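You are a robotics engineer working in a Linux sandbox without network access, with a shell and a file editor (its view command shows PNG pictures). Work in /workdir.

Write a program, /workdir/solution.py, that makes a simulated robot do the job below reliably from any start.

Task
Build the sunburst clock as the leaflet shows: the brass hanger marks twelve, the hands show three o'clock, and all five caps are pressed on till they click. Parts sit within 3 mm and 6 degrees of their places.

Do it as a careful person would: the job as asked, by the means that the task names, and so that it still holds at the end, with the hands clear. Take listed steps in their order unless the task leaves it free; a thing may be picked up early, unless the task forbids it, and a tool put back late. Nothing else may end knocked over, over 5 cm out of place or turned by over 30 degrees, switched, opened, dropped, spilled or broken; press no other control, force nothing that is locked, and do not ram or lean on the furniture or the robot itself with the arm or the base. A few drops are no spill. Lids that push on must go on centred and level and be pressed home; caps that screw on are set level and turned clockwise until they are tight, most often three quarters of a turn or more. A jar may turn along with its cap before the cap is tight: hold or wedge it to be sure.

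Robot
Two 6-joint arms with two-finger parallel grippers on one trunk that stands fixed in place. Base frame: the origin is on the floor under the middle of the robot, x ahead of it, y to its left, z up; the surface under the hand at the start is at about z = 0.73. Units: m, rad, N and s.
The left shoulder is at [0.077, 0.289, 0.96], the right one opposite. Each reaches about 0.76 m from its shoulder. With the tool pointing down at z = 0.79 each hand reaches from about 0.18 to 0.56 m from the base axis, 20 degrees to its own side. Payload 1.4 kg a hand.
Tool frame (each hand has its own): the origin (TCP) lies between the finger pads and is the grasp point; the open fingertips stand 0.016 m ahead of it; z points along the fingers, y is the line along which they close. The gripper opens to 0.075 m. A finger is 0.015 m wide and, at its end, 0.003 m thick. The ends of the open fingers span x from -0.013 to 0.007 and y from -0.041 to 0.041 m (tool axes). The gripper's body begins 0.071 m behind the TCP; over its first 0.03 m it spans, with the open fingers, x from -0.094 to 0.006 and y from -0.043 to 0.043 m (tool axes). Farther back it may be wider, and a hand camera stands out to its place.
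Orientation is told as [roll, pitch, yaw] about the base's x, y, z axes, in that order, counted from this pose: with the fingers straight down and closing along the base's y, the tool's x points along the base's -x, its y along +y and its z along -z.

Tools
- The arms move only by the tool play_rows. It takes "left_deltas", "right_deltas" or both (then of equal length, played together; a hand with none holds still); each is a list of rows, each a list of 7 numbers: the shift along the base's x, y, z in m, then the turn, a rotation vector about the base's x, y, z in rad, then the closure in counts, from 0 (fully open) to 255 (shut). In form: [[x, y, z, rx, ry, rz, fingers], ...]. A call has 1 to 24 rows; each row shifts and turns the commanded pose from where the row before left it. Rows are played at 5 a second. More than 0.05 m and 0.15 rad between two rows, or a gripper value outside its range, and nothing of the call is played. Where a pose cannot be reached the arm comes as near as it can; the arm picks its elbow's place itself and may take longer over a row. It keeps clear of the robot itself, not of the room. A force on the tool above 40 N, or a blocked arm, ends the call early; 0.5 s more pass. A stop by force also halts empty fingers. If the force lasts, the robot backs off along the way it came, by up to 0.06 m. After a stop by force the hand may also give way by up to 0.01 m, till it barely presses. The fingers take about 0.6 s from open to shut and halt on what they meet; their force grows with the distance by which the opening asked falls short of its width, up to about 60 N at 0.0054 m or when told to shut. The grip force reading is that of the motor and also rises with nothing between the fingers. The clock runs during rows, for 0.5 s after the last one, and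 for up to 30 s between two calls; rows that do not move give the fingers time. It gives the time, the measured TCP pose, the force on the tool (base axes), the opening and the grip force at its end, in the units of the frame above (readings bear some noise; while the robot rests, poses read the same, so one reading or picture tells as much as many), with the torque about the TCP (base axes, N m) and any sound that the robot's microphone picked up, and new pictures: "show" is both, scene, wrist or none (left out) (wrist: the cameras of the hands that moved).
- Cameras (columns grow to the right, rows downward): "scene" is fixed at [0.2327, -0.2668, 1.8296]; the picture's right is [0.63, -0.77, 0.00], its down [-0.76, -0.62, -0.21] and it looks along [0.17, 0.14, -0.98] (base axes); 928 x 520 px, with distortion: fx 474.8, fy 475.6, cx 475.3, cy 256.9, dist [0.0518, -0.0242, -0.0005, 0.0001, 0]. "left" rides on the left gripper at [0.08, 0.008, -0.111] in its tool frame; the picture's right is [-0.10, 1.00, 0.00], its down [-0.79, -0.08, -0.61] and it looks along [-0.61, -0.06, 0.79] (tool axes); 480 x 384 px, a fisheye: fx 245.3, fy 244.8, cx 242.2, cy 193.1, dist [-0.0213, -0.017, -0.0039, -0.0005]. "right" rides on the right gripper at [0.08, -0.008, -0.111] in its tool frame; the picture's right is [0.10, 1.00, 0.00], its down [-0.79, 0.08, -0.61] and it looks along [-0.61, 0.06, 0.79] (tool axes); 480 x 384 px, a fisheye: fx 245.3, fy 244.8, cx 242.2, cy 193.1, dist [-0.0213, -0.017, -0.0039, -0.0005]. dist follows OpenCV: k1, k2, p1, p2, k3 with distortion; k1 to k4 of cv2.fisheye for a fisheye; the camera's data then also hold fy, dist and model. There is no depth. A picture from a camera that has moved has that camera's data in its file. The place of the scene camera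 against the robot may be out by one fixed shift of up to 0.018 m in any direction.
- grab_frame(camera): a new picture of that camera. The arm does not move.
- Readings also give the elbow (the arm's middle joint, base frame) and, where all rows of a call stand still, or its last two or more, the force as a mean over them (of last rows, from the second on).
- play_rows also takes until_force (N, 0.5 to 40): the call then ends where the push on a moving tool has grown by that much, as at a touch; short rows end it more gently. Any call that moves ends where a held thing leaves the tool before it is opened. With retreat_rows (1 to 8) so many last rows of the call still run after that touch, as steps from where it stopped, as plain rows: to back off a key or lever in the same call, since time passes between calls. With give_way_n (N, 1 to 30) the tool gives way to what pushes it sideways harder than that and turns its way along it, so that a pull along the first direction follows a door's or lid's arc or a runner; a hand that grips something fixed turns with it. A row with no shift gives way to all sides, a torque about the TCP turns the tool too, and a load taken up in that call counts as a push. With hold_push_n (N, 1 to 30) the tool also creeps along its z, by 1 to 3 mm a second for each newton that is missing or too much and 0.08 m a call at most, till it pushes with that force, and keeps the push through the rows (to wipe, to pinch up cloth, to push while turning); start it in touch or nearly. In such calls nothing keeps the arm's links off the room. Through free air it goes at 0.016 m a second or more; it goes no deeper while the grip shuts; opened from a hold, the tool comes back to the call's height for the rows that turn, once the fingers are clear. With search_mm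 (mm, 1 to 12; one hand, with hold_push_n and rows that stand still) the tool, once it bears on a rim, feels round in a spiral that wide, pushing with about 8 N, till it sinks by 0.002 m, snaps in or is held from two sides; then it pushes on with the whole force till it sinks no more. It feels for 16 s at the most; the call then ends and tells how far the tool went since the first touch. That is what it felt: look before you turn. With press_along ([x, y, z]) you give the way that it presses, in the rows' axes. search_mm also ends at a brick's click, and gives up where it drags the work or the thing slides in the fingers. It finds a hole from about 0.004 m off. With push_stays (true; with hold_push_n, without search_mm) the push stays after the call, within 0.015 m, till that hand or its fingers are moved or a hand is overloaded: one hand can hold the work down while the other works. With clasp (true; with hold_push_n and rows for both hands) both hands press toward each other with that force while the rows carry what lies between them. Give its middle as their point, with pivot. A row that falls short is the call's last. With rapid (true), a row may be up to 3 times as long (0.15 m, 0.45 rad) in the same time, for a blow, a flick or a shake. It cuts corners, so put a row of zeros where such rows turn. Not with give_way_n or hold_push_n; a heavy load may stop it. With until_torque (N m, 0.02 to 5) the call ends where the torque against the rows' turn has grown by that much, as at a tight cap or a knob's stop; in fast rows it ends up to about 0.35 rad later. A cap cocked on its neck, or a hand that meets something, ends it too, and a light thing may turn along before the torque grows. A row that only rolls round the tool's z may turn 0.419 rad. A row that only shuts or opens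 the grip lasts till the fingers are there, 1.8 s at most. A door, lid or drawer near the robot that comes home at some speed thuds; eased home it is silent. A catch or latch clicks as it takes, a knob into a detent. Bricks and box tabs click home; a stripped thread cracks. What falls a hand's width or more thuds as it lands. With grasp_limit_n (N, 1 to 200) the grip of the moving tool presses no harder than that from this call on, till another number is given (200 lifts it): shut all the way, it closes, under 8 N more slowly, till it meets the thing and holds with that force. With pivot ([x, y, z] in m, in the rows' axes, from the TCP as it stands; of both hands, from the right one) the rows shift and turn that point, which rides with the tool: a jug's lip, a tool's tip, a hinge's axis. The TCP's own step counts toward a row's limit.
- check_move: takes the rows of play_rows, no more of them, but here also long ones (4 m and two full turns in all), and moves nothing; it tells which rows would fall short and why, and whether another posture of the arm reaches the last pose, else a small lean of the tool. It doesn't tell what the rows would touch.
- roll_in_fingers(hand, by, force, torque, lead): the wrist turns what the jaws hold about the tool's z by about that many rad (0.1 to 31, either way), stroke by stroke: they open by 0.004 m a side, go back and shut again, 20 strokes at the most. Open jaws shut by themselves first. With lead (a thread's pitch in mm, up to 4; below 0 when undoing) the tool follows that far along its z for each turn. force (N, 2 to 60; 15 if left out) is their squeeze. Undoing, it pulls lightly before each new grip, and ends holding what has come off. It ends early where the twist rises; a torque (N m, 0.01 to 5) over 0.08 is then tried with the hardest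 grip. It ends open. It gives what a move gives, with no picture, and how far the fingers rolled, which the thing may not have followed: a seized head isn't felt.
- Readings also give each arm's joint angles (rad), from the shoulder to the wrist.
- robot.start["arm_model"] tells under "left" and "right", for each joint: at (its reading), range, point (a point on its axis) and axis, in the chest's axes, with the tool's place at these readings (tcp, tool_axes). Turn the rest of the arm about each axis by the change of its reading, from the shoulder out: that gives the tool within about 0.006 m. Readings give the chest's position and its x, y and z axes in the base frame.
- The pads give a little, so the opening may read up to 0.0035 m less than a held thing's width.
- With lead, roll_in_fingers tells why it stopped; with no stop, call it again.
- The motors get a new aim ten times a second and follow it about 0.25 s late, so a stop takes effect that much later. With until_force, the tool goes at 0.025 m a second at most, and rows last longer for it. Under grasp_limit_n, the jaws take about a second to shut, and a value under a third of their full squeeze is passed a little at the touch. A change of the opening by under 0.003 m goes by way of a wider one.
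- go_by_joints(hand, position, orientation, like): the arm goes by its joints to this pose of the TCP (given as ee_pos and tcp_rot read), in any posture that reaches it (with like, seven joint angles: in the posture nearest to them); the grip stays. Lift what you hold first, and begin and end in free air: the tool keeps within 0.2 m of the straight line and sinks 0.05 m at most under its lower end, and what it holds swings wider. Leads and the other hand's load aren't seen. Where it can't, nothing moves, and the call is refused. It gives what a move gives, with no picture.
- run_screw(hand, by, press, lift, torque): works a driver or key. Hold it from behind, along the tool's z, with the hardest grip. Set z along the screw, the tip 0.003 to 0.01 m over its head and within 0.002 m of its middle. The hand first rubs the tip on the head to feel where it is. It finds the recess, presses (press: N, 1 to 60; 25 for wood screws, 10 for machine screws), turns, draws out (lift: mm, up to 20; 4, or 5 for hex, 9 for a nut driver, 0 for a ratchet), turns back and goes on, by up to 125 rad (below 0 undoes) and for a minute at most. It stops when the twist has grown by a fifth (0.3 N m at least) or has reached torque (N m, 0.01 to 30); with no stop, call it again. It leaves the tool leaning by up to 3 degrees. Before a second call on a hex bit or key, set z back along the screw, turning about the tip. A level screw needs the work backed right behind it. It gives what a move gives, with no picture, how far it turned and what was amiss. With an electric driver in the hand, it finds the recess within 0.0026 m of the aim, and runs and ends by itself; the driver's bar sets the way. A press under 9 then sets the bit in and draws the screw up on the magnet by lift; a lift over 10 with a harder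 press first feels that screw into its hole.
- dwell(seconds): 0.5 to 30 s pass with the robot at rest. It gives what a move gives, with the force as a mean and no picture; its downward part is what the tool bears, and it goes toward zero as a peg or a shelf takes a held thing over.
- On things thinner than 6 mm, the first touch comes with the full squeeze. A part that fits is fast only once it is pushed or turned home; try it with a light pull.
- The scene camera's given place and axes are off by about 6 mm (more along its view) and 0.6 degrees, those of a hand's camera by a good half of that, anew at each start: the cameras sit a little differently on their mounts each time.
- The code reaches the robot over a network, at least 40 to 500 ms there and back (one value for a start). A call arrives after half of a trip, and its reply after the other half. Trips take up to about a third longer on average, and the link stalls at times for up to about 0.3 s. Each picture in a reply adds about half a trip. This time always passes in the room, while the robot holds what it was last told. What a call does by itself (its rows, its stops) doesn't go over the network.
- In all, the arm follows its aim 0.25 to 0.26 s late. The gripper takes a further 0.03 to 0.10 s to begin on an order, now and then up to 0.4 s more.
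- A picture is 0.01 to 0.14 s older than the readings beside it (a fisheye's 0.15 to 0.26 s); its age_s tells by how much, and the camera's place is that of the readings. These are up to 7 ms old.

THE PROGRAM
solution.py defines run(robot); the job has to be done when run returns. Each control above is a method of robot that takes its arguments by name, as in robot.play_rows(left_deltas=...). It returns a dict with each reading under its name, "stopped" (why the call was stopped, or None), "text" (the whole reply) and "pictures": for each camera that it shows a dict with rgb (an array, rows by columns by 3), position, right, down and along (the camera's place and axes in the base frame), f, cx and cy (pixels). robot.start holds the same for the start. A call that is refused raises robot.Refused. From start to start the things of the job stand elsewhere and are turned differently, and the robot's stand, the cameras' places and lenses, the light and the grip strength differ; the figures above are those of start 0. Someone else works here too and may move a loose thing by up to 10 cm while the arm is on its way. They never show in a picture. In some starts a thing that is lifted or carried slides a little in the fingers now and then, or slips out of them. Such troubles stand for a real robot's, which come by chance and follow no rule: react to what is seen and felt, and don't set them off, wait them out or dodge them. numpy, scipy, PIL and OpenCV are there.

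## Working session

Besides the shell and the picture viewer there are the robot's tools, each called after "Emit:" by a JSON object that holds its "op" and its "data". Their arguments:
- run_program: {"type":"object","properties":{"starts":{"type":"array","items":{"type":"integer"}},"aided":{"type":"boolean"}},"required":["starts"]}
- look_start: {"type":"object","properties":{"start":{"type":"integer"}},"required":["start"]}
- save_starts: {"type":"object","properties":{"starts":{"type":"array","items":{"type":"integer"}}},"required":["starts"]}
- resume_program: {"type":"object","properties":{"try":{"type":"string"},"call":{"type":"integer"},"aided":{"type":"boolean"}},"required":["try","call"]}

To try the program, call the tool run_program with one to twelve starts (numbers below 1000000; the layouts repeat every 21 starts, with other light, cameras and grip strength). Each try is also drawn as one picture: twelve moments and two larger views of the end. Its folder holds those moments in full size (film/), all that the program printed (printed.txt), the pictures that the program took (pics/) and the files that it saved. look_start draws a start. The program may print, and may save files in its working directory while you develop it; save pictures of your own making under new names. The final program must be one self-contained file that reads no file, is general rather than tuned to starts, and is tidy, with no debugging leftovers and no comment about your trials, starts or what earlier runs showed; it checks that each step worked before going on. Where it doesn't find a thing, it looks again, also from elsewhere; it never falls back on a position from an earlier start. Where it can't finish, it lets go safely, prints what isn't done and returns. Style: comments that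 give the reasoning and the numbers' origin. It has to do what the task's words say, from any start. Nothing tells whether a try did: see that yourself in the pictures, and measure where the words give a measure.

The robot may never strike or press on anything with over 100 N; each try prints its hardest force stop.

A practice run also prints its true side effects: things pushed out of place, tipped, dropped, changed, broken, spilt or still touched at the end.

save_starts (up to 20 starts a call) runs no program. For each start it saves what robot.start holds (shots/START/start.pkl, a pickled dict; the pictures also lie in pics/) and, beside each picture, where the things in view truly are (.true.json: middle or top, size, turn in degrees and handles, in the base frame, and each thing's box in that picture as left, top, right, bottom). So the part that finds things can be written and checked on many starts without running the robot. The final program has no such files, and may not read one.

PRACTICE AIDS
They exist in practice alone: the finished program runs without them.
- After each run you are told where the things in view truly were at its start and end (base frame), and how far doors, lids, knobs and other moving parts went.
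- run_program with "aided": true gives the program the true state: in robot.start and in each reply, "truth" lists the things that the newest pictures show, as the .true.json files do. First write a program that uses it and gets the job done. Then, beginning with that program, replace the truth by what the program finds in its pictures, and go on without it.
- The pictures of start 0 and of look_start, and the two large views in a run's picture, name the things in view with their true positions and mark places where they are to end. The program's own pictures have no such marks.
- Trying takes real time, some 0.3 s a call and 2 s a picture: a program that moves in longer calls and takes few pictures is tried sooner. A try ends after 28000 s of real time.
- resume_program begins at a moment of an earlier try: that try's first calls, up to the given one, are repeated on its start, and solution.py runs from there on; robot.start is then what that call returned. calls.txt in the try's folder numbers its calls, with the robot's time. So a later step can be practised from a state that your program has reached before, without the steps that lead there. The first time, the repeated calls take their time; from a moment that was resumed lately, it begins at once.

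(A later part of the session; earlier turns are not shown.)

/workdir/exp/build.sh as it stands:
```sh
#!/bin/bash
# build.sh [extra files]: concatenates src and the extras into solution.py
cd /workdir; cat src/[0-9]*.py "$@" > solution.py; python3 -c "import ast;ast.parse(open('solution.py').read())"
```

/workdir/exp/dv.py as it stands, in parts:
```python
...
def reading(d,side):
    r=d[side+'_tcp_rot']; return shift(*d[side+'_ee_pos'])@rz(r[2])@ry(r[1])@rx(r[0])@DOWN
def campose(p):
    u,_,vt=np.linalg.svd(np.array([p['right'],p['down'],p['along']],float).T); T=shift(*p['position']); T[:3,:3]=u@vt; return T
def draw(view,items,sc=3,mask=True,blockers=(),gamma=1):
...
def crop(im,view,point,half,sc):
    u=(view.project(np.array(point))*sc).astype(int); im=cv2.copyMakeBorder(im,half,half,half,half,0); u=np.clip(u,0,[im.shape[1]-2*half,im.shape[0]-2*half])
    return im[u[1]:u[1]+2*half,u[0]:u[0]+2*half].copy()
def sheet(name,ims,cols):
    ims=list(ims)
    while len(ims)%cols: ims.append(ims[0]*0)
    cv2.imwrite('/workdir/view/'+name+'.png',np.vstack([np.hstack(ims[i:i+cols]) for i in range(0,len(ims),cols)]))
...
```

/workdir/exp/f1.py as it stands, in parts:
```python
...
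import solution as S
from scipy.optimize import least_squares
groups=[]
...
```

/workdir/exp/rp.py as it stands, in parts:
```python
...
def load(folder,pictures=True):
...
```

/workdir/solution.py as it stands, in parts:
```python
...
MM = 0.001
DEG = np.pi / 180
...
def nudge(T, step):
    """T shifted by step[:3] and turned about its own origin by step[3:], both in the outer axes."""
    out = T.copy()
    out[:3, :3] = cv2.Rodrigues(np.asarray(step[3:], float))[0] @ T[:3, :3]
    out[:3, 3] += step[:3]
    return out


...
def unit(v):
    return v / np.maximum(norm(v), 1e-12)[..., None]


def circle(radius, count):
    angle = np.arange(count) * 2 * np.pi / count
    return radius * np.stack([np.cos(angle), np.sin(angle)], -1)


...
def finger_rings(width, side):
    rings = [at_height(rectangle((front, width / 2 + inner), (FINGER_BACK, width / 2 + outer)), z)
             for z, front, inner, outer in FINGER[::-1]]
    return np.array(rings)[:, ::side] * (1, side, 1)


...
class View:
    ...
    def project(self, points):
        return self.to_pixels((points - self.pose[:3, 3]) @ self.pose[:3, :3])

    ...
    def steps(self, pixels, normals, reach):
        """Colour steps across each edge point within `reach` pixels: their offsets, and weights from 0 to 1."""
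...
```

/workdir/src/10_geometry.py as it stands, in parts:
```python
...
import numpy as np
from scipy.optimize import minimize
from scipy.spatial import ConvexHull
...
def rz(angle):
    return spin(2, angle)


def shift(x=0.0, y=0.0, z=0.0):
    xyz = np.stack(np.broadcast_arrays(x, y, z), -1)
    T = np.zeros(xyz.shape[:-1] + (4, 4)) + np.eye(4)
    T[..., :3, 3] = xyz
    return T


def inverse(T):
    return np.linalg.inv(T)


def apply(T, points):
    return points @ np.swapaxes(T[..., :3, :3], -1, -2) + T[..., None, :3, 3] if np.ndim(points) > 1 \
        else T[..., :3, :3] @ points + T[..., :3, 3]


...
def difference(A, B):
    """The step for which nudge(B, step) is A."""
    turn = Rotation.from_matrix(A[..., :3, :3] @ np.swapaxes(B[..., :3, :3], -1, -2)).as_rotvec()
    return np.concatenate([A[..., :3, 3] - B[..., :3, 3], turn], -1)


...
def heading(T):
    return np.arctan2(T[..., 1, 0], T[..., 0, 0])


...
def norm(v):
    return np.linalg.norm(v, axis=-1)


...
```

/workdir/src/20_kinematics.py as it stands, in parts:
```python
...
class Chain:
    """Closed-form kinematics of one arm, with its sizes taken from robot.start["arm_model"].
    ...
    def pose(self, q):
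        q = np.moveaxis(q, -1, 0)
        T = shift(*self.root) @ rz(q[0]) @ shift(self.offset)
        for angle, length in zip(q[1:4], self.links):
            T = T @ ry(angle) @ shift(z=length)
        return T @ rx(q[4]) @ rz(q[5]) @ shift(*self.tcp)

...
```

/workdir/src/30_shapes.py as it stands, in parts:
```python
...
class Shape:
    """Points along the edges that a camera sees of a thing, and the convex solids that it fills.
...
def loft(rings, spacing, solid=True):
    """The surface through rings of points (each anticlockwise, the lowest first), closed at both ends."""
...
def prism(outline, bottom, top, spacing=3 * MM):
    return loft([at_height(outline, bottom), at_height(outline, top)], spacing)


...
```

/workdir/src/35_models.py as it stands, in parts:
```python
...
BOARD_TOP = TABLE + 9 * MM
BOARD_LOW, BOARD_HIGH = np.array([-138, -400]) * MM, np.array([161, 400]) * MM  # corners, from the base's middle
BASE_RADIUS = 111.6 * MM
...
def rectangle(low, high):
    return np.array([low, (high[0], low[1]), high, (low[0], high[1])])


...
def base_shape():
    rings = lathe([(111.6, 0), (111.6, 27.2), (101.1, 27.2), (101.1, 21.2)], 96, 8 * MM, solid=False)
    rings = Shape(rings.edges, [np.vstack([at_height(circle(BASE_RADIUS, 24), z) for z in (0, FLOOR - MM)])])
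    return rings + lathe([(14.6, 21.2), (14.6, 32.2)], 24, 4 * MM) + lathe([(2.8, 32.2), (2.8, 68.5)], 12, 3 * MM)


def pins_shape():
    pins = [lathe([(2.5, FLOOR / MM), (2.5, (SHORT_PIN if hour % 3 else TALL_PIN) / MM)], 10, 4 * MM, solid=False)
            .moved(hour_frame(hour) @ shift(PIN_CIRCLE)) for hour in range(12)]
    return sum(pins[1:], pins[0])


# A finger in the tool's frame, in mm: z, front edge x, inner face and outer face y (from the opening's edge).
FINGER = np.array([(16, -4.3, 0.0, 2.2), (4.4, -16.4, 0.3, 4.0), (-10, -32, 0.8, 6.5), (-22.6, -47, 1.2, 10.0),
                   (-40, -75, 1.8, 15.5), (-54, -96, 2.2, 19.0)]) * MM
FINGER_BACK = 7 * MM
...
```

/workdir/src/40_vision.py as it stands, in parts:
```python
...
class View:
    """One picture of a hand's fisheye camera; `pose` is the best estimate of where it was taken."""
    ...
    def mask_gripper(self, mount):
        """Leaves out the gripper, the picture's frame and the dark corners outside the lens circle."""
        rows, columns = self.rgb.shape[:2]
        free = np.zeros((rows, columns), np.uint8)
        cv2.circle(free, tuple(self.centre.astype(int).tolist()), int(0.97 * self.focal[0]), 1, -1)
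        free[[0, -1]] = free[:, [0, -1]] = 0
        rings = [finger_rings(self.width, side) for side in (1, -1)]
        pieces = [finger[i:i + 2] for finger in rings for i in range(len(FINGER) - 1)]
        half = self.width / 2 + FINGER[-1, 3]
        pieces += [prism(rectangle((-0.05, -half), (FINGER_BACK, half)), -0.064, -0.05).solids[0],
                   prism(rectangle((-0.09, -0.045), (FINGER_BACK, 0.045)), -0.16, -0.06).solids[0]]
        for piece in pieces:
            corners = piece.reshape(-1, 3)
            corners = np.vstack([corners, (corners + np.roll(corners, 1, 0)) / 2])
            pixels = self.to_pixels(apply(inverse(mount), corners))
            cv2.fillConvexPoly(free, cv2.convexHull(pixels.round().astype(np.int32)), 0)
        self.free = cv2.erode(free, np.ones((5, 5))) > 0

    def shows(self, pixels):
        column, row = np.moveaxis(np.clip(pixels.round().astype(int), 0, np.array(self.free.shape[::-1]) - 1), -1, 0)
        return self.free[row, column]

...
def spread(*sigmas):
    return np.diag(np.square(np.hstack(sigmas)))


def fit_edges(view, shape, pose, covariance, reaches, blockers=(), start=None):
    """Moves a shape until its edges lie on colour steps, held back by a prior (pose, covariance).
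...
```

View /workdir/view/m.png

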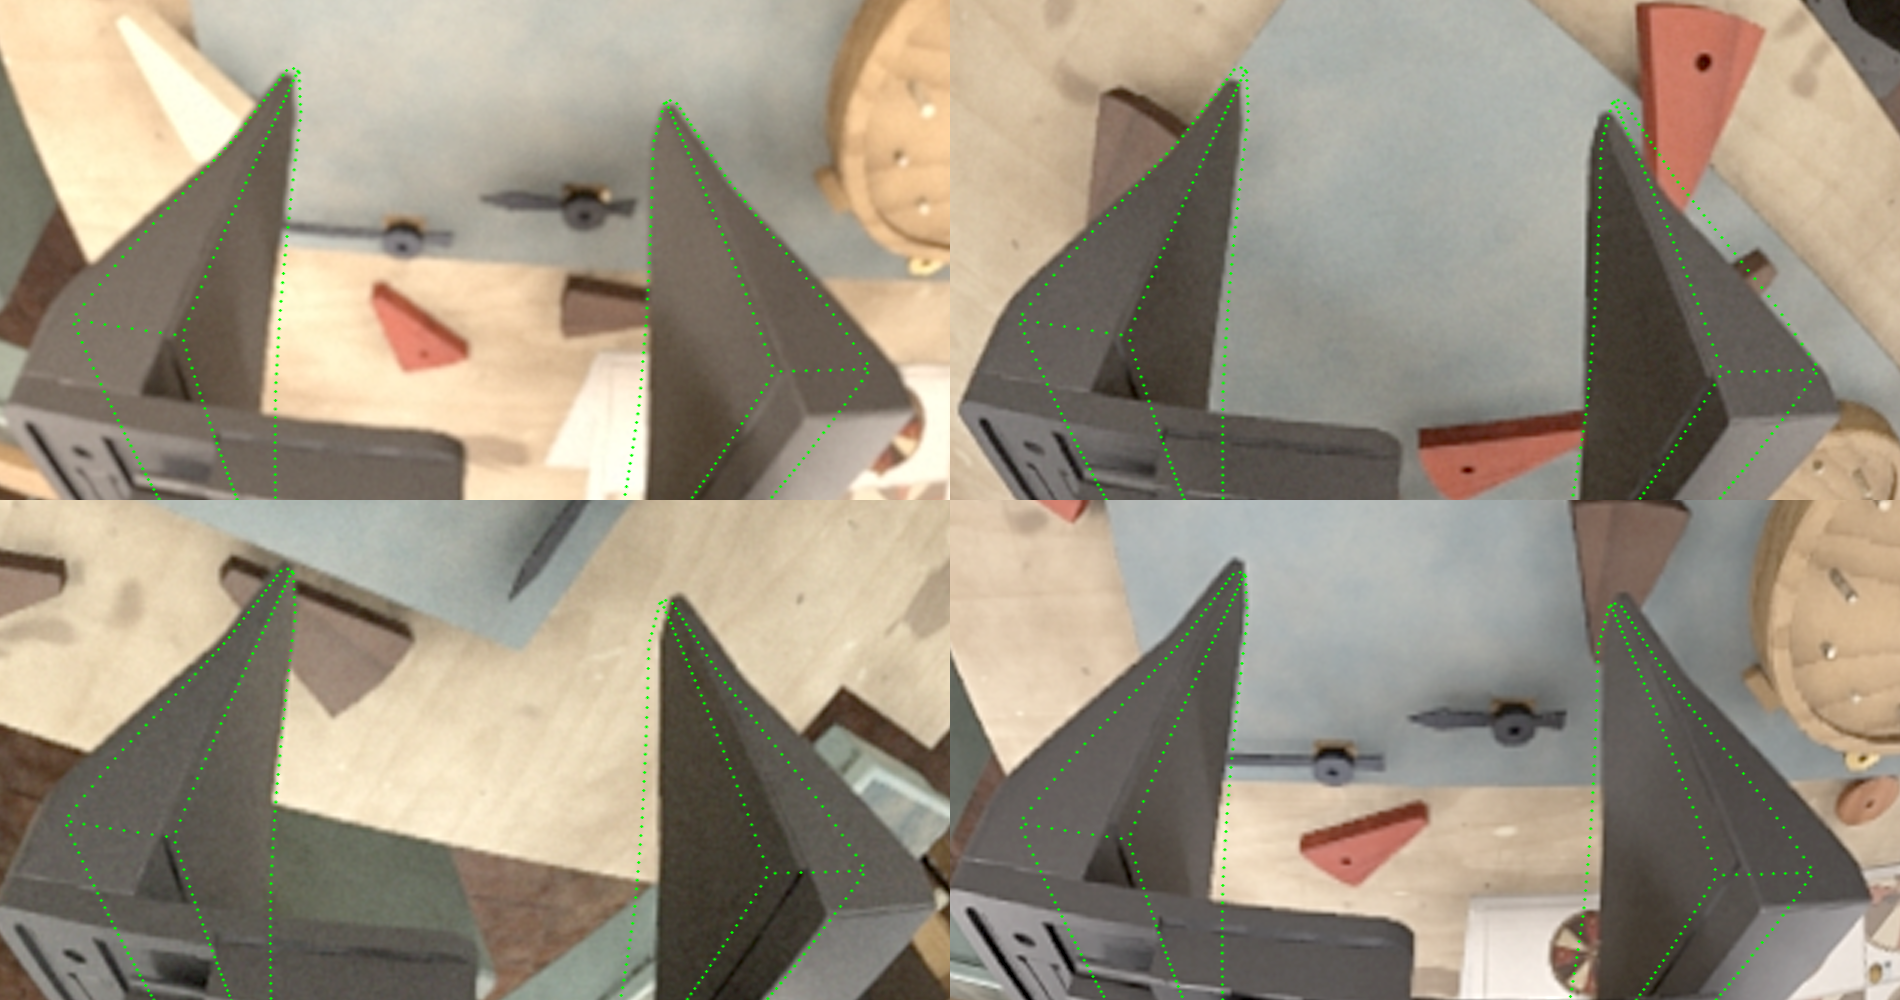

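```bash
cd /workdir/exp; cat > f2.py <<'E'
from dv import *
import solution as S
G=pickle.load(open('f1.pkl','rb'))
tab=np.array([(16,-4.3,0.2,2.0),(14.5,-6,0,2.6),(4.4,-16.4,.3,4.0),(-10,-32,.8,6.5),(-22.6,-47,1.2,10),(-40,-75,1.8,15.5),(-54,-96,2.2,20),(-62,-96,2.4,19)])*MM
def shape(tab,w):
    S.FINGER=tab; out=[]
    for side in(1,-1):
        R=finger_rings(w,side)
        # fixed sampling: back-outer edge, front-inner edge, tip end
        j_bo,j_fi,j_bi=(2,0,1) if side==1 else (1,3,2)
        for j in (j_bo,j_fi):
            for i in range(1,len(R)-1):
                if j==j_fi and i<2: continue
                for f in np.linspace(.1,.9,5): out.append(np.r_[R[i,j]+f*(R[i+1,j]-R[i,j]),unit(R[i+1,j]-R[i,j])])
        for f in(.3,.4,.5,.6,.7): out.append(np.r_[R[-1,j_bo]+f*(R[-1,j_bi]-R[-1,j_bo]),0,1,0])
    return np.array(out)
M0={'right':np.mean([g[0] for g in G if g[2]=='right'],0)}
mount=[g[0].copy() for g in G]; X=np.zeros((len(G),6))
for i,(M,V,side) in enumerate(G):
    for v in V: v.pose=M; v.free[:]=True
def meas(v,M,E,reach):
    v.pose=M; uv=v.project(E[:,:3]); n=unit(v.project(E[:,:3]+1e-4*E[:,3:])-uv)[:,::-1]*(1,-1)
    off,w=v.steps(uv,n,reach); return uv,n,off,w
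t0=tab.copy(); free=[(i,j) for i in range(len(tab)-1) for j in(1,2,3)]
for it,reach in enumerate((9,7,5,4,3,3,2.5,2.5)):
    A=np.zeros((len(free)+6*len(G),)*2); b=np.zeros(len(A)); res=[]
    for gi,(M,V,side) in enumerate(G):
        for v in V:
            E=shape(tab,v.width); Mi=nudge(M,X[gi]); uv,n,off,w=meas(v,Mi,E,reach)
            p=w**2*np.exp(-.5*(off/(reach/2))**2); k=p.argmax(1); y=off[np.arange(len(k)),k]; wt=p.max(1)/(1+(y/(reach/4))**2)
            J=np.zeros((len(E),len(A)))
            if it>1:
              for c,(i,j) in enumerate(free):
                t=tab.copy(); t[i,j]+=1e-5; J[:,c]=((v.project(shape(t,v.width)[:,:3])-uv)*n).sum(1)*1e5
            for c in range(6):
                v.pose=nudge(Mi,1e-5*np.eye(6)[c]); J[:,len(free)+6*gi+c]=((v.project(E[:,:3])-uv)*n).sum(1)*1e5
            A+=J.T*wt@J; b+=J.T@(wt*y); res.append(y[wt>.2])
    sig=np.r_[[(3 if j==1 else .5 if j==2 else 2)*MM for i,j in free],np.tile([3*MM]*3+[.3*DEG]*3,len(G))]
    cur=np.r_[[tab[i,j]-t0[i,j] for i,j in free],X.ravel()]
    x=np.linalg.solve(A+np.diag(sig**-2.),b-cur/sig**2)
    for c,(i,j) in enumerate(free): tab[i,j]+=x[c]
    X+=x[len(free):].reshape(-1,6); print(reach,np.std(np.concatenate(res)),len(np.concatenate(res)))
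print(tab/MM); print(np.c_[X[:,:3]/MM,X[:,3:]/DEG]); print('mean',X.mean(0)*[1e3,1e3,1e3,57,57,57])
ims=[]
for gi in (0,2,4,5,8,9):
    M,V,_=G[gi]; v=V[0]; v.pose=nudge(M,X[gi]); im=draw(v,[],5,False,gamma=.7)
    for u in v.project(shape(tab,v.width)[:,:3]): cv2.circle(im,tuple(np.round(((u+.5)*5-.5)*8).astype(int).tolist()),10,(0,255,0),-1,cv2.LINE_AA,3)
    ims.append(np.hstack([crop(im,v,(0,y,0),150,5) for y in(-.04,.04)]))
sheet('m',ims,2)
E
OMP_NUM_THREADS=1 python3 f2.py
```

```text
9 1.7704552382145093 6118
7 1.1006831210423895 7884
5 0.6891542958185014 8493
4 0.37430809772079465 9282
3 0.25060302124382833 9435
3 0.22358326698445533 9479
2.5 0.2044390550840669 9420
2.5 0.2018727520389635 9421
[[ 16.    -5.24   0.15   2.32]
 [ 14.5   -6.52   0.12   2.85]
 [  4.4  -15.81   0.14   4.67]
 [-10.   -28.65   0.89   7.17]
 [-22.6  -41.93   2.2   12.23]
 [-40.   -69.7    2.6   19.56]
 [-54.   -96.     2.2   25.15]
 [-62.   -96.     2.4   19.  ]]
[[-0.07 -0.26  1.91 -0.42  0.06 -0.05]
 [ 3.55  0.84 -1.02 -0.21  0.04 -0.26]
 [-3.73 -2.35  3.85 -0.58  0.02 -0.08]
 [-3.18 -0.28  1.62 -0.06 -0.21 -0.01]
 [ 3.86  0.91 -0.76 -0.19  0.04 -0.3 ]
 [-0.19 -0.45 -2.76  0.03 -0.05 -0.22]
 [-3.32 -0.33  1.98 -0.03 -0.18  0.05]
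 [-0.31 -0.88 -2.08 -0.46  0.11  0.28]
 [-4.39 -0.16 -1.16 -0.33  0.07 -0.11]
 [ 5.05  1.42 -2.27 -0.32  0.14 -0.04]
 [ 1.5  -0.94 -2.3   0.14 -0.08 -0.3 ]
 [-1.42 -0.29  8.85 -0.1   0.34  0.01]
 [ 2.59  0.63 -5.71  0.03 -0.08 -0.22]
 [-2.14  0.41  2.56  0.07 -0.2  -0.13]
 [-0.26  1.75 -0.23 -0.01  0.31  0.02]
 [-0.61  0.25 -3.51 -0.06 -0.11  0.  ]
 [-1.72 -1.93  5.28  0.01 -0.05 -0.11]
 [ 4.01  2.48 -7.67 -0.08 -0.02 -0.15]
 [ 1.85  0.41 -8.23 -0.22 -0.06 -0.08]
 [-3.25  2.11 -1.93 -0.33  0.27  0.14]
 [ 1.05  0.87  2.86 -0.29 -0.12  0.13]
 [-2.18  1.98  3.96 -0.14  0.08  0.04]]
mean [-0.15  0.28 -0.31 -0.16  0.01 -0.06]
```

View /workdir/view/m.png

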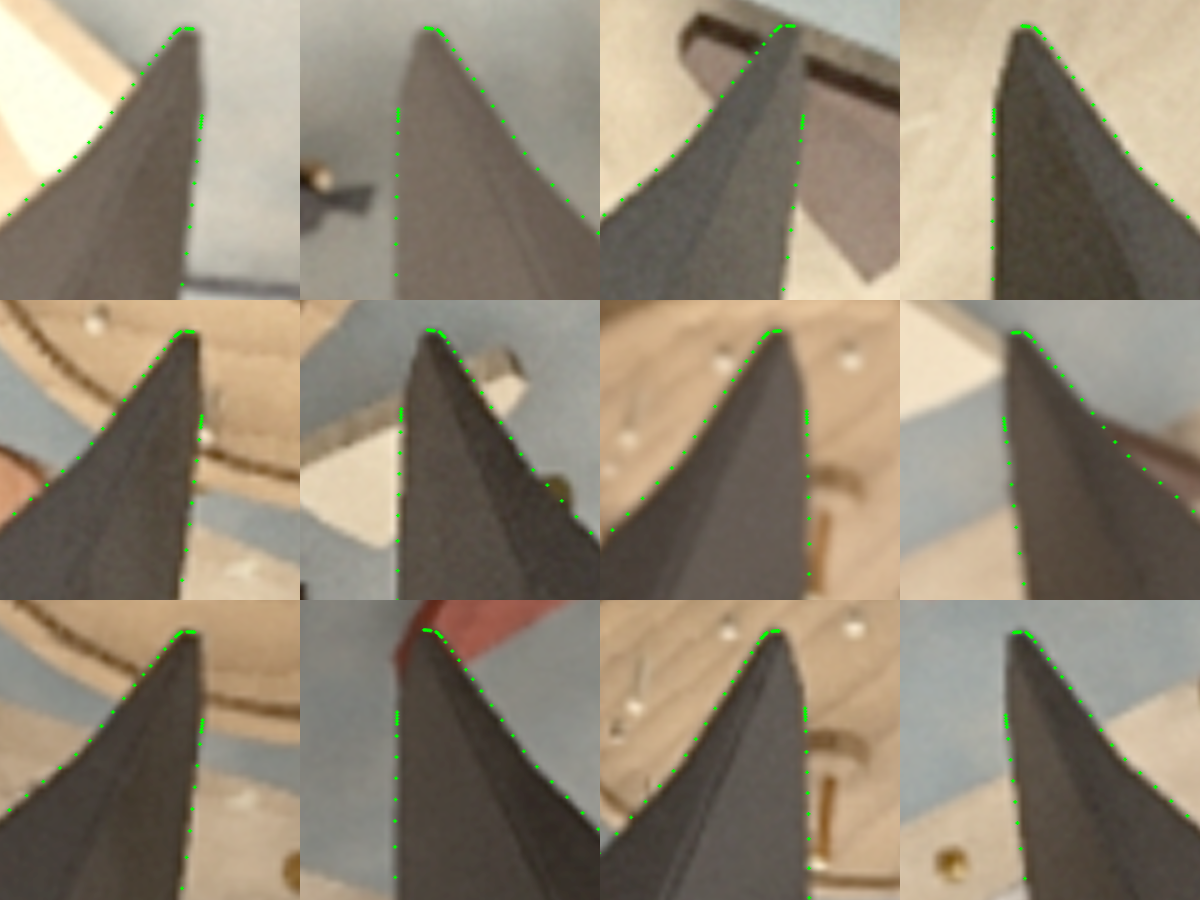

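```bash
cd /workdir; python3 - <<'E'
import re
p='src/35_models.py'; s=open(p).read()
s=s.replace("""FINGER = np.array([(16, -4.3, 0.0, 2.2), (4.4, -16.4, 0.3, 4.0), (-10, -32, 0.8, 6.5), (-22.6, -47, 1.2, 10.0),
                   (-40, -75, 1.8, 15.5), (-54, -96, 2.2, 19.0)]) * MM""","""FINGER = np.array([(16, -5.2, 0.15, 2.5), (4.4, -15.8, 0.15, 4.7), (-10, -28.7, 0.9, 7.2), (-22.6, -42, 2.2, 12.2),
                   (-40, -70, 2.6, 19.6), (-54, -96, 2.4, 24), (-63, -96, 2.4, 23)]) * MM""")
s+='''

def fingertips_shape(width):
    """Only the outline of the fingers' ends: against the table it is sharp in any light."""
    edges = np.vstack([loft(finger_rings(width, side), 1.5 * MM).edges for side in (1, -1)])
    edges[:, 12] = 0
    return Shape(edges[edges[:, 2] > -30 * MM], [])
'''
open(p,'w').write(s)
p='src/10_geometry.py'; s=open(p).read()
s=s.replace("from scipy.optimize import minimize","from scipy.optimize import least_squares")
open(p,'w').write(s)
p='src/40_vision.py'; s=open(p).read()
s=s.replace("prism(rectangle((-0.05, -half), (FINGER_BACK, half)), -0.064, -0.05).solids[0]","prism(rectangle((-0.045, -half), (FINGER_BACK, half)), -0.068, -0.058).solids[0]")
s=s.replace("prism(rectangle((-0.09, -0.045), (FINGER_BACK, 0.045)), -0.16, -0.06).solids[0]","prism(rectangle((-0.09, -0.047), (FINGER_BACK, 0.047)), -0.16, -0.068).solids[0]")
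open(p,'w').write(s)
E
cat > src/45_calibration.py <<'E'


# ---------------------------------------------------------------- calibration

class Calibration:
    """Where one hand and its camera truly are for given readings.

    The errors are a shift of the whole arm, an offset of each joint, and sag under gravity at the shoulder and
    the wrist. A Kalman filter learns them from every picture that shows the board or the base.
    """

    PRIOR = spread([15 * MM] * 3, [0.5 * DEG] * 3, [4 * DEG] * 3, 1.0 * DEG, 0.5 * DEG)
    # What no calibration catches: play in the joints, most of all in the first.
    PLAY = spread([0.4 * MM] * 3, 0.13 * DEG, [0.05 * DEG] * 2, [0.12 * DEG] * 3, 0, 0)

    def __init__(self, chain, mount):
        self.chain, self.mount = chain, mount
        self.errors, self.covariance = np.zeros(11), self.PRIOR

    def offsets(self, q, errors):
        upper, fore, wrist = np.moveaxis(np.sin(np.cumsum(q[..., 1:4], -1)), -1, 0)
        sag = np.stack([(upper + fore) / 2 - 0.7, wrist], -1) * errors[..., 9:]
        return errors[..., 3:9] + sag @ np.eye(6)[[1, 3]]

    def tool(self, q, errors=None):
        errors = self.errors if errors is None else errors
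        return shift(*errors[..., :3].T) @ self.chain.pose(q + self.offsets(q, errors))

    def joints(self, T):
        """The readings at which the tool truly has the pose T."""
        true = self.chain.joints(shift(*-self.errors[:3]) @ T)
        return true - self.offsets(true - self.errors[3:9], self.errors)

    def predict(self, view):
        view.pose = self.tool(view.q) @ self.mount

    def learn_mount(self, views):
        """The fingers are in every picture, and their outline places the camera against them."""
        covariance, drift = spread([4 * MM] * 3, [0.25 * DEG] * 3), spread([0.05 * MM] * 3, [0.01 * DEG] * 3)
        found = []
        for view in views:
            view.pose = self.mount
            found.append(fit_edges(view, fingertips_shape(view.width), np.eye(4), covariance, (10, 7, 5, 3, 2)))
        steps = np.array([difference(fit.pose, np.eye(4)) for fit in found])
        self.mount = inverse(nudge(np.eye(4), np.median(steps, 0))) @ self.mount

    def learn(self, view, shape, place, reaches=(5, 3, 2), blockers=()):
        """Fits a shape that stands at a known place; corrects the view's pose by it and updates the errors."""
        self.predict(view)
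        seems = self.tool(view.q) @ inverse(self.tool(view.q, self.errors + 1e-6 * np.eye(11))) @ place
        jacobian = difference(seems, place).T * 1e6
        expected = jacobian @ (self.covariance + self.PLAY) @ jacobian.T
        fit = fit_edges(view, shape, place, expected, reaches, blockers)
        step = difference(fit.pose, place)
        # A weak or very surprising fit has caught the wrong edges (30 is far out for chi-square with 6 degrees).
        if fit.support < 0.3 or step @ np.linalg.solve(expected, step) > 30:
            return None
        gain = self.covariance @ jacobian.T @ np.linalg.inv(expected)
        self.errors = self.errors + gain @ step
        self.covariance = self.covariance - gain @ (expected - fit.covariance) @ gain.T
        view.pose = place @ inverse(fit.pose) @ view.pose
        return fit


def chroma(rgb):
    """Log ratios red/green and blue/green; they change little with the brightness."""
    level = np.log(np.asarray(rgb, np.float32) + 4)
    return level[..., [0, 2]] - level[..., 1:2]


def hit_level(origins, rays, z):
    return origins + rays * ((z - origins[..., 2]) / np.minimum(rays[..., 2], -0.05))[..., None]


def board_depth(points):
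    """How far points of the base's frame lie inside the board's edge (below 0 outside)."""
    return np.minimum(points[..., :2] - BOARD_LOW, BOARD_HIGH - points[..., :2]).min(-1)


def rough_calibration(calibration, views, board=None):
    """Brings an arm to within a few pixels by colour alone: the board is the one blue thing on a wooden table.

    Without a board's pose given, it is found and returned; the arm's own shift in x and y then counts as none.
    """
    pixels = np.mgrid[6:views[0].rgb.shape[1]:10, 6:views[0].rgb.shape[0]:10].reshape(2, -1).T.astype(float)
    index, rays, colours = [], [], []
    for i, view in enumerate(views):
        calibration.predict(view)
        seen = pixels[view.shows(pixels)]
        points = hit_level(view.pose[:3, 3], view.rays(seen) @ view.pose[:3, :3].T, BOARD_TOP)
        seen = seen[norm(points - view.pose[:3, 3]) < 0.5]
        index += [i] * len(seen)
        rays.append(view.rays(seen))
        colours.append(cv2.blur(view.rgb, (5, 5))[seen[:, 1].astype(int), seen[:, 0].astype(int)])
    rays, colours, q = np.vstack(rays), np.vstack(colours), np.array([view.q for view in views])
    redness = chroma(colours) @ (1, -1)
    lit = colours[:, 1] > 70
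    # Wood is some 0.4 redder than the board, and the leaflet's paper some 0.15.
    blue = lit & (redness < np.percentile(redness[lit], 12) + 0.11)

    def ground(errors):
        cameras = (calibration.tool(q, errors) @ calibration.mount)[index]
        return hit_level(cameras[:, :3, 3], np.einsum("nij,nj->ni", cameras[:, :3, :3], rays), BOARD_TOP)

    def misfit(points, place, scale):
        local = apply(inverse(place), points)
        inside = np.minimum(board_depth(local), norm(local[:, :2]) - BASE_RADIUS - 0.004)
        # Parts lie on the board, so a pixel that isn't blue there says less.
        wrong = np.maximum(0, np.where(blue, -inside, inside))
        return np.where(blue, 1, 0.7) * np.tanh(wrong / scale)

    free = [0, 1, 2, 6, 7, 8]
    if board is None:
        points = ground(calibration.errors)[::4]
        middle = np.median(ground(calibration.errors)[blue], 0)
        places = [shift(middle[0] + x, middle[1] + y, BOARD_TOP) @ rz(turn) for x in np.arange(-0.09, 0.1, 0.03)
                  for y in np.arange(-0.21, 0.22, 0.03) for turn in np.arange(-30, 31, 15) * DEG]
        depths = (board_depth(apply(inverse(place), points)) for place in places)
        scores = [((depth > 0) & (norm(points[:, :2] - place[:2, 3]) > BASE_RADIUS)) @ (blue[::4] - 0.5)
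                  for depth, place in zip(depths, places)]
        board, free = places[np.argmax(scores)], free[2:]
    sigma = np.sqrt(np.diag(calibration.PRIOR))[free]

    def unpack(x):
        errors = np.zeros(11)
        errors[free] = x[:len(free)] * sigma
        return errors, board @ (shift(*x[4:6] * 0.05) @ rz(x[6] * 0.1) if len(x) > 6 else np.eye(4))

    x = np.zeros(6 if len(free) == 6 else 7)
    for scale in (0.04, 0.015, 0.006):
        x = least_squares(lambda x: np.r_[misfit(ground(unpack(x)[0]), unpack(x)[1], scale), 0.5 * x], x,
                          ftol=1e-3, diff_step=None, max_nfev=15).x
    calibration.errors, board = unpack(x)
    return board
E
exp/build.sh; cd exp; cat > c1.py <<'E'
from dv import *
BOARD=prism(rectangle(BOARD_LOW,BOARD_HIGH),-9*MM,0,10*MM); BOARD=Shape(BOARD.edges[BOARD.edges[:,2]>-MM],[])
LM=BOARD+base_shape()+pins_shape()
OUT={}
for s in (2,4,5,7,10,12,16,18,19):
    L=rp.load(f'/workdir/runs/007_start{s}'); st=L[0][2]; board=None; OUT[s]={}
    for side in('right','left'):
        t=time.process_time(); ch=Chain(st,side); R=[r for _,_,r in L[1:] if side in r['pictures']]
        cal=Calibration(ch,inverse(reading(st,side))@campose(st['pictures'][side]))
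        V=[View(r['pictures'][side],ch.joints(reading(r,side)),r[side+'_width']) for r in R]
        m0=cal.mount; cal.learn_mount(V[:7])
        for v in V: v.mask_gripper(cal.mount)
        t1=time.process_time(); board=rough_calibration(cal,V,board); e0=cal.errors.copy(); t2=time.process_time()
        for p in range(2):
            cal.covariance=cal.PRIOR
            F=[cal.learn(v,LM,board,(9,6,4,2.5) if p==0 else (5,3,2),[(LM,board)]) for v in V]
        sc=np.r_[[1e3]*3,[57.3]*8]
        print(s,side,'t %.1f %.1f %.1f'%(t1-t,t2-t1,time.process_time()-t2),'mnt',difference(cal.mount,m0)[:3]*1e3,'board',board[:2,3]*1e3,round(heading(board)/DEG,1))
        print('   rough',e0[[0,1,2,6,7,8]]*sc[[0,1,2,6,7,8]],'fine',cal.errors*sc); print('   sup',np.array([f.support if f else 0 for f in F]),'dev',np.array([norm(difference(v.pose@inverse(cal.mount),cal.tool(v.q))[:3])*1e3 for v in V]).round(1))
        OUT[s][side]=(cal,V)
    OUT[s]['board']=board; OUT[s]['truth']=list({tuple(t['centre']):t for _,_,r in L for t in r.get('truth') or []}.values())
pickle.dump(OUT,open('c1.pkl','wb'))
sheet('m',[draw(v,[(LM,OUT[18]['board'])],2,blockers=[(LM,OUT[18]['board'])]) for v in (OUT[18]['right'][1][0],OUT[18]['right'][1][9],OUT[18]['left'][1][0],OUT[18]['left'][1][3])],2)
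E
OMP_NUM_THREADS=1 python3 c1.py
```

```text
2 right t 0.1 0.4 0.3 mnt [ 3.67  1.1  -1.09] board [ 442.81 -187.41] -0.4
   rough [ 0.    0.   -8.83  4.47  0.55 -2.88] fine [ 0.11 10.45 -6.32 -0.18 -0.95  0.5   4.78  1.37 -2.51  1.14  0.77]
   sup [0.7  0.69 0.64 0.74 0.63 0.   0.52 0.   0.   0.53 0.65 0.67 0.  ] dev [1.1 1.1 3.  0.9 1.9 0.8 2.6 2.8 3.1 1.7 1.  0.6 0. ]
2 left t 0.1 0.1 0.2 mnt [-0.35 -0.77 -3.53] board [ 442.81 -187.41] -0.4
   rough [-29.61   7.19   5.85  -2.43   0.4   -0.42] fine [-27.45   4.53   3.74  -0.19  -0.57   1.12  -3.85   0.06  -0.69   0.61   1.52]
   sup [0.45 0.54 0.54 0.61 0.49 0.46 0.45 0.71] dev [2.4 1.8 2.1 1.5 2.6 1.6 1.1 1.1]
4 right t 0.1 0.4 0.2 mnt [-3.51 -0.02  1.19] board [ 460.49 -180.26] -0.3
   rough [ 0.    0.   -3.57 -0.36 -1.31  3.26] fine [-2.49  9.46  2.69 -0.73 -0.99  1.58 -1.69 -1.19  3.3   1.7   0.67]
   sup [0.73 0.72 0.65 0.76 0.68 0.69 0.57 0.   0.59 0.69 0.64 0.71 0.68] dev [0.8 1.  2.4 0.9 1.5 1.6 2.7 2.2 0.7 1.  1.1 1.2 3.4]
4 left t 0.1 0.2 0.2 mnt [ 0.12 -0.91 -2.68] board [ 460.49 -180.26] -0.3
   rough [16.26 10.73  3.72  5.31 -1.04 -1.66] fine [15.09 11.25 -7.56 -0.43 -0.49 -0.09  4.43 -2.07 -1.76  0.53  1.95]
   sup [0.58 0.63 0.61 0.65 0.   0.32 0.   0.73] dev [0.7 1.8 1.8 1.8 0.9 2.5 1.4 1.1]
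5 right t 0.1 0.4 0.2 mnt [-4.12  0.36 -1.72] board [ 473.14 -184.44] 0.5
   rough [ 0.    0.   -2.8  -2.77 -0.29  0.67] fine [ 1.78  1.62  4.1   0.49 -0.61  1.17 -3.57  0.22  1.15  0.95  0.98]
   sup [0.72 0.69 0.68 0.75 0.67 0.68 0.6  0.   0.62 0.6  0.68 0.68 0.71] dev [0.6 0.4 1.5 0.6 1.8 1.6 2.1 1.9 0.7 1.4 0.5 1.4 2.9]
5 left t 0.1 0.2 0.2 mnt [ 5.54  1.45 -2.17] board [ 473.14 -184.44] 0.5
   rough [-0.78  4.16  5.7  -1.96 -0.48 -1.35] fine [-8.67  0.86  2.94  0.8  -0.26  0.49 -3.7  -0.16 -0.74  1.28  1.21]
   sup [0.57 0.63 0.59 0.7  0.59 0.   0.65 0.62] dev [0.6 2.  2.  0.9 3.3 0.6 1.8 1.2]
7 right t 0.1 0.4 0.2 mnt [ 1.27 -1.14 -2.04] board [ 475.25 -191.79] -0.7
   rough [ 0.    0.   -0.1  -3.02  1.51 -0.24] fine [-0.98  5.29  3.62 -0.15 -0.38  0.75 -3.76  1.86 -0.06  1.07  0.75]
   sup [0.73 0.72 0.65 0.76 0.71 0.73 0.64 0.   0.66 0.69 0.66 0.68 0.69] dev [0.7 0.5 1.4 1.2 1.4 1.2 1.8 1.1 0.6 0.8 0.4 0.8 3.3]
7 left t 0.1 0.1 0.1 mnt [-6.11 -0.26  2.13] board [ 475.25 -191.79] -0.7
   rough [13.79  7.01  4.63  0.3   1.36 -2.69] fine [13.72  5.41 -2.29 -0.33 -0.07 -0.16 -0.44  0.51 -2.86 -0.15  1.66]
   sup [0.59 0.66 0.63 0.7  0.61 0.   0.   0.71] dev [0.5 2.4 2.2 1.  3.9 1.5 3.  1.7]
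10 right t 0.1 0.4 0.2 mnt [-2.06  2.88  0.85] board [ 471.69 -276.77] 1.1
   rough [ 0.    0.    4.96 -1.45 -2.32 -0.51] fine [ 4.46  3.74 -0.99  0.59 -1.1   0.67 -1.55 -1.56  0.3   1.73  0.9 ]
   sup [0.72 0.68 0.57 0.68 0.63 0.67 0.67 0.4  0.49 0.69 0.67 0.67 0.67] dev [0.5 0.7 1.2 0.9 1.7 1.3 0.8 0.6 1.  1.3 0.3 1.4 2.5]
10 left t 0.1 0.1 0.1 mnt [-2.39  0.49  1.82] board [ 471.69 -276.77] 1.1
   rough [-14.02  10.4    8.43  -2.37  -1.71  -1.34] fine [-17.32   1.98  -1.25   1.23  -0.52   0.06  -3.08  -1.5   -0.33   2.02   1.38]
   sup [0.5  0.56 0.55 0.67 0.32 0.   0.63 0.66] dev [0.6 1.6 1.4 1.2 1.1 1.3 2.5 0.8]
12 right t 0.1 0.4 0.2 mnt [ 0.41  1.64 -0.35] board [ 436.34 -226.89] 0.6
   rough [ 0.    0.   -9.63  6.68 -1.67 -0.78] fine [ 2.61  5.88 -3.66  0.44 -0.2   0.41  6.58 -0.99  0.15  0.33  1.23]
   sup [0.7  0.66 0.57 0.71 0.64 0.66 0.62 0.49 0.49 0.54 0.62 0.62 0.64] dev [1.7 0.5 0.9 1.1 2.  1.7 1.  1.9 0.7 0.9 0.4 1.5 3.4]
12 left t 0.1 0.1 0.1 mnt [-4.86  1.73  4.13] board [ 436.34 -226.89] 0.6
   rough [-22.43  13.25   3.78   2.2    0.28  -0.78] fine [-35.16   7.64  -2.44   1.5   -0.02  -0.01   1.2    0.2    0.43   0.44  -0.46]
   sup [0.43 0.47 0.49 0.5  0.   0.   0.   0.  ] dev [1.7 1.6 2.6 2.8 0.  0.  0.  0. ]
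16 right t 0.1 0.4 0.2 mnt [-1.66 -1.97  5.02] board [ 464. -191.] -0.4
   rough [ 0.    0.   -4.12 -0.35  1.09 -1.98] fine [ 1.4   4.83 -2.45 -0.08 -0.86  0.29  0.14  1.38 -1.58  1.55  0.84]
   sup [0.71 0.7  0.64 0.74 0.66 0.7  0.61 0.   0.54 0.66 0.68 0.69 0.69] dev [0.6 1.4 0.8 0.8 1.6 1.6 1.5 2.1 1.6 1.1 0.3 1.4 3.2]
16 left t 0.1 0.1 0.2 mnt [ 3.87  2.53 -8.35] board [ 464. -191.] -0.4
   rough [ 2.72  6.62  4.53 -0.67  2.94  0.25] fine [-3.46  4.04  3.59  0.72 -0.14  0.46 -2.31  3.32  0.27  0.85  1.36]
   sup [0.47 0.56 0.56 0.6  0.59 0.52 0.51 0.49] dev [0.8 1.6 1.3 1.3 2.9 1.6 0.4 1.2]
18 right t 0.1 0.4 0.2 mnt [-2.81  3.34 -0.77] board [ 394.11 -287.17] -0.3
   rough [ 0.    0.   -3.77  4.59  0.54  1.39] fine [ 1.45  2.35 -7.28  0.47 -0.72 -0.14  5.16  1.26  2.36  1.6   1.36]
   sup [0.76 0.68 0.69 0.72 0.68 0.68 0.72 0.61 0.65 0.7  0.68 0.59 0.72] dev [0.9 0.7 1.2 1.  1.6 1.  1.3 2.3 2.2 0.3 0.6 1.3 3.1]
18 left t 0.1 0.1 0.1 mnt [-3.13  2.07 -2.11] board [ 394.11 -287.17] -0.3
   rough [-10.11   5.91   5.78   2.2   -0.7   -0.84] fine [-6.29  3.09 -6.28 -0.65 -0.89 -0.02  2.36 -1.57 -1.28  0.72  2.18]
   sup [0.51 0.46 0.5  0.5  0.43 0.44 0.54 0.47] dev [1.  1.9 2.3 1.6 2.  1.  1.8 1.4]
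19 right t 0.1 0.4 0.2 mnt [0.84 0.62 2.55] board [ 460.11 -201.56] -1.7
   rough [ 0.    0.   -4.42  0.95  4.77 -1.69] fine [ 0.13  7.2   1.57 -0.21 -0.63  1.04  0.25  5.29 -1.22  1.07  0.87]
   sup [0.72 0.68 0.66 0.72 0.7  0.69 0.6  0.   0.58 0.65 0.68 0.69 0.66] dev [0.9 0.6 1.7 0.8 2.1 1.7 1.9 2.1 1.5 2.2 0.4 1.2 3. ]
19 left t 0.1 0.1 0.2 mnt [-2.19  2.01  3.56] board [ 460.11 -201.56] -1.7
   rough [ 7.94 -5.59  3.72  0.02  2.45  1.77] fine [ 5.21 -0.08 -0.53 -0.92 -0.34 -0.01 -1.15  1.43  0.83  0.2   1.63]
   sup [0.45 0.49 0.53 0.62 0.53 0.   0.   0.49] dev [1.1 1.7 2.  1.  3.5 1.5 3.1 1.5]
```

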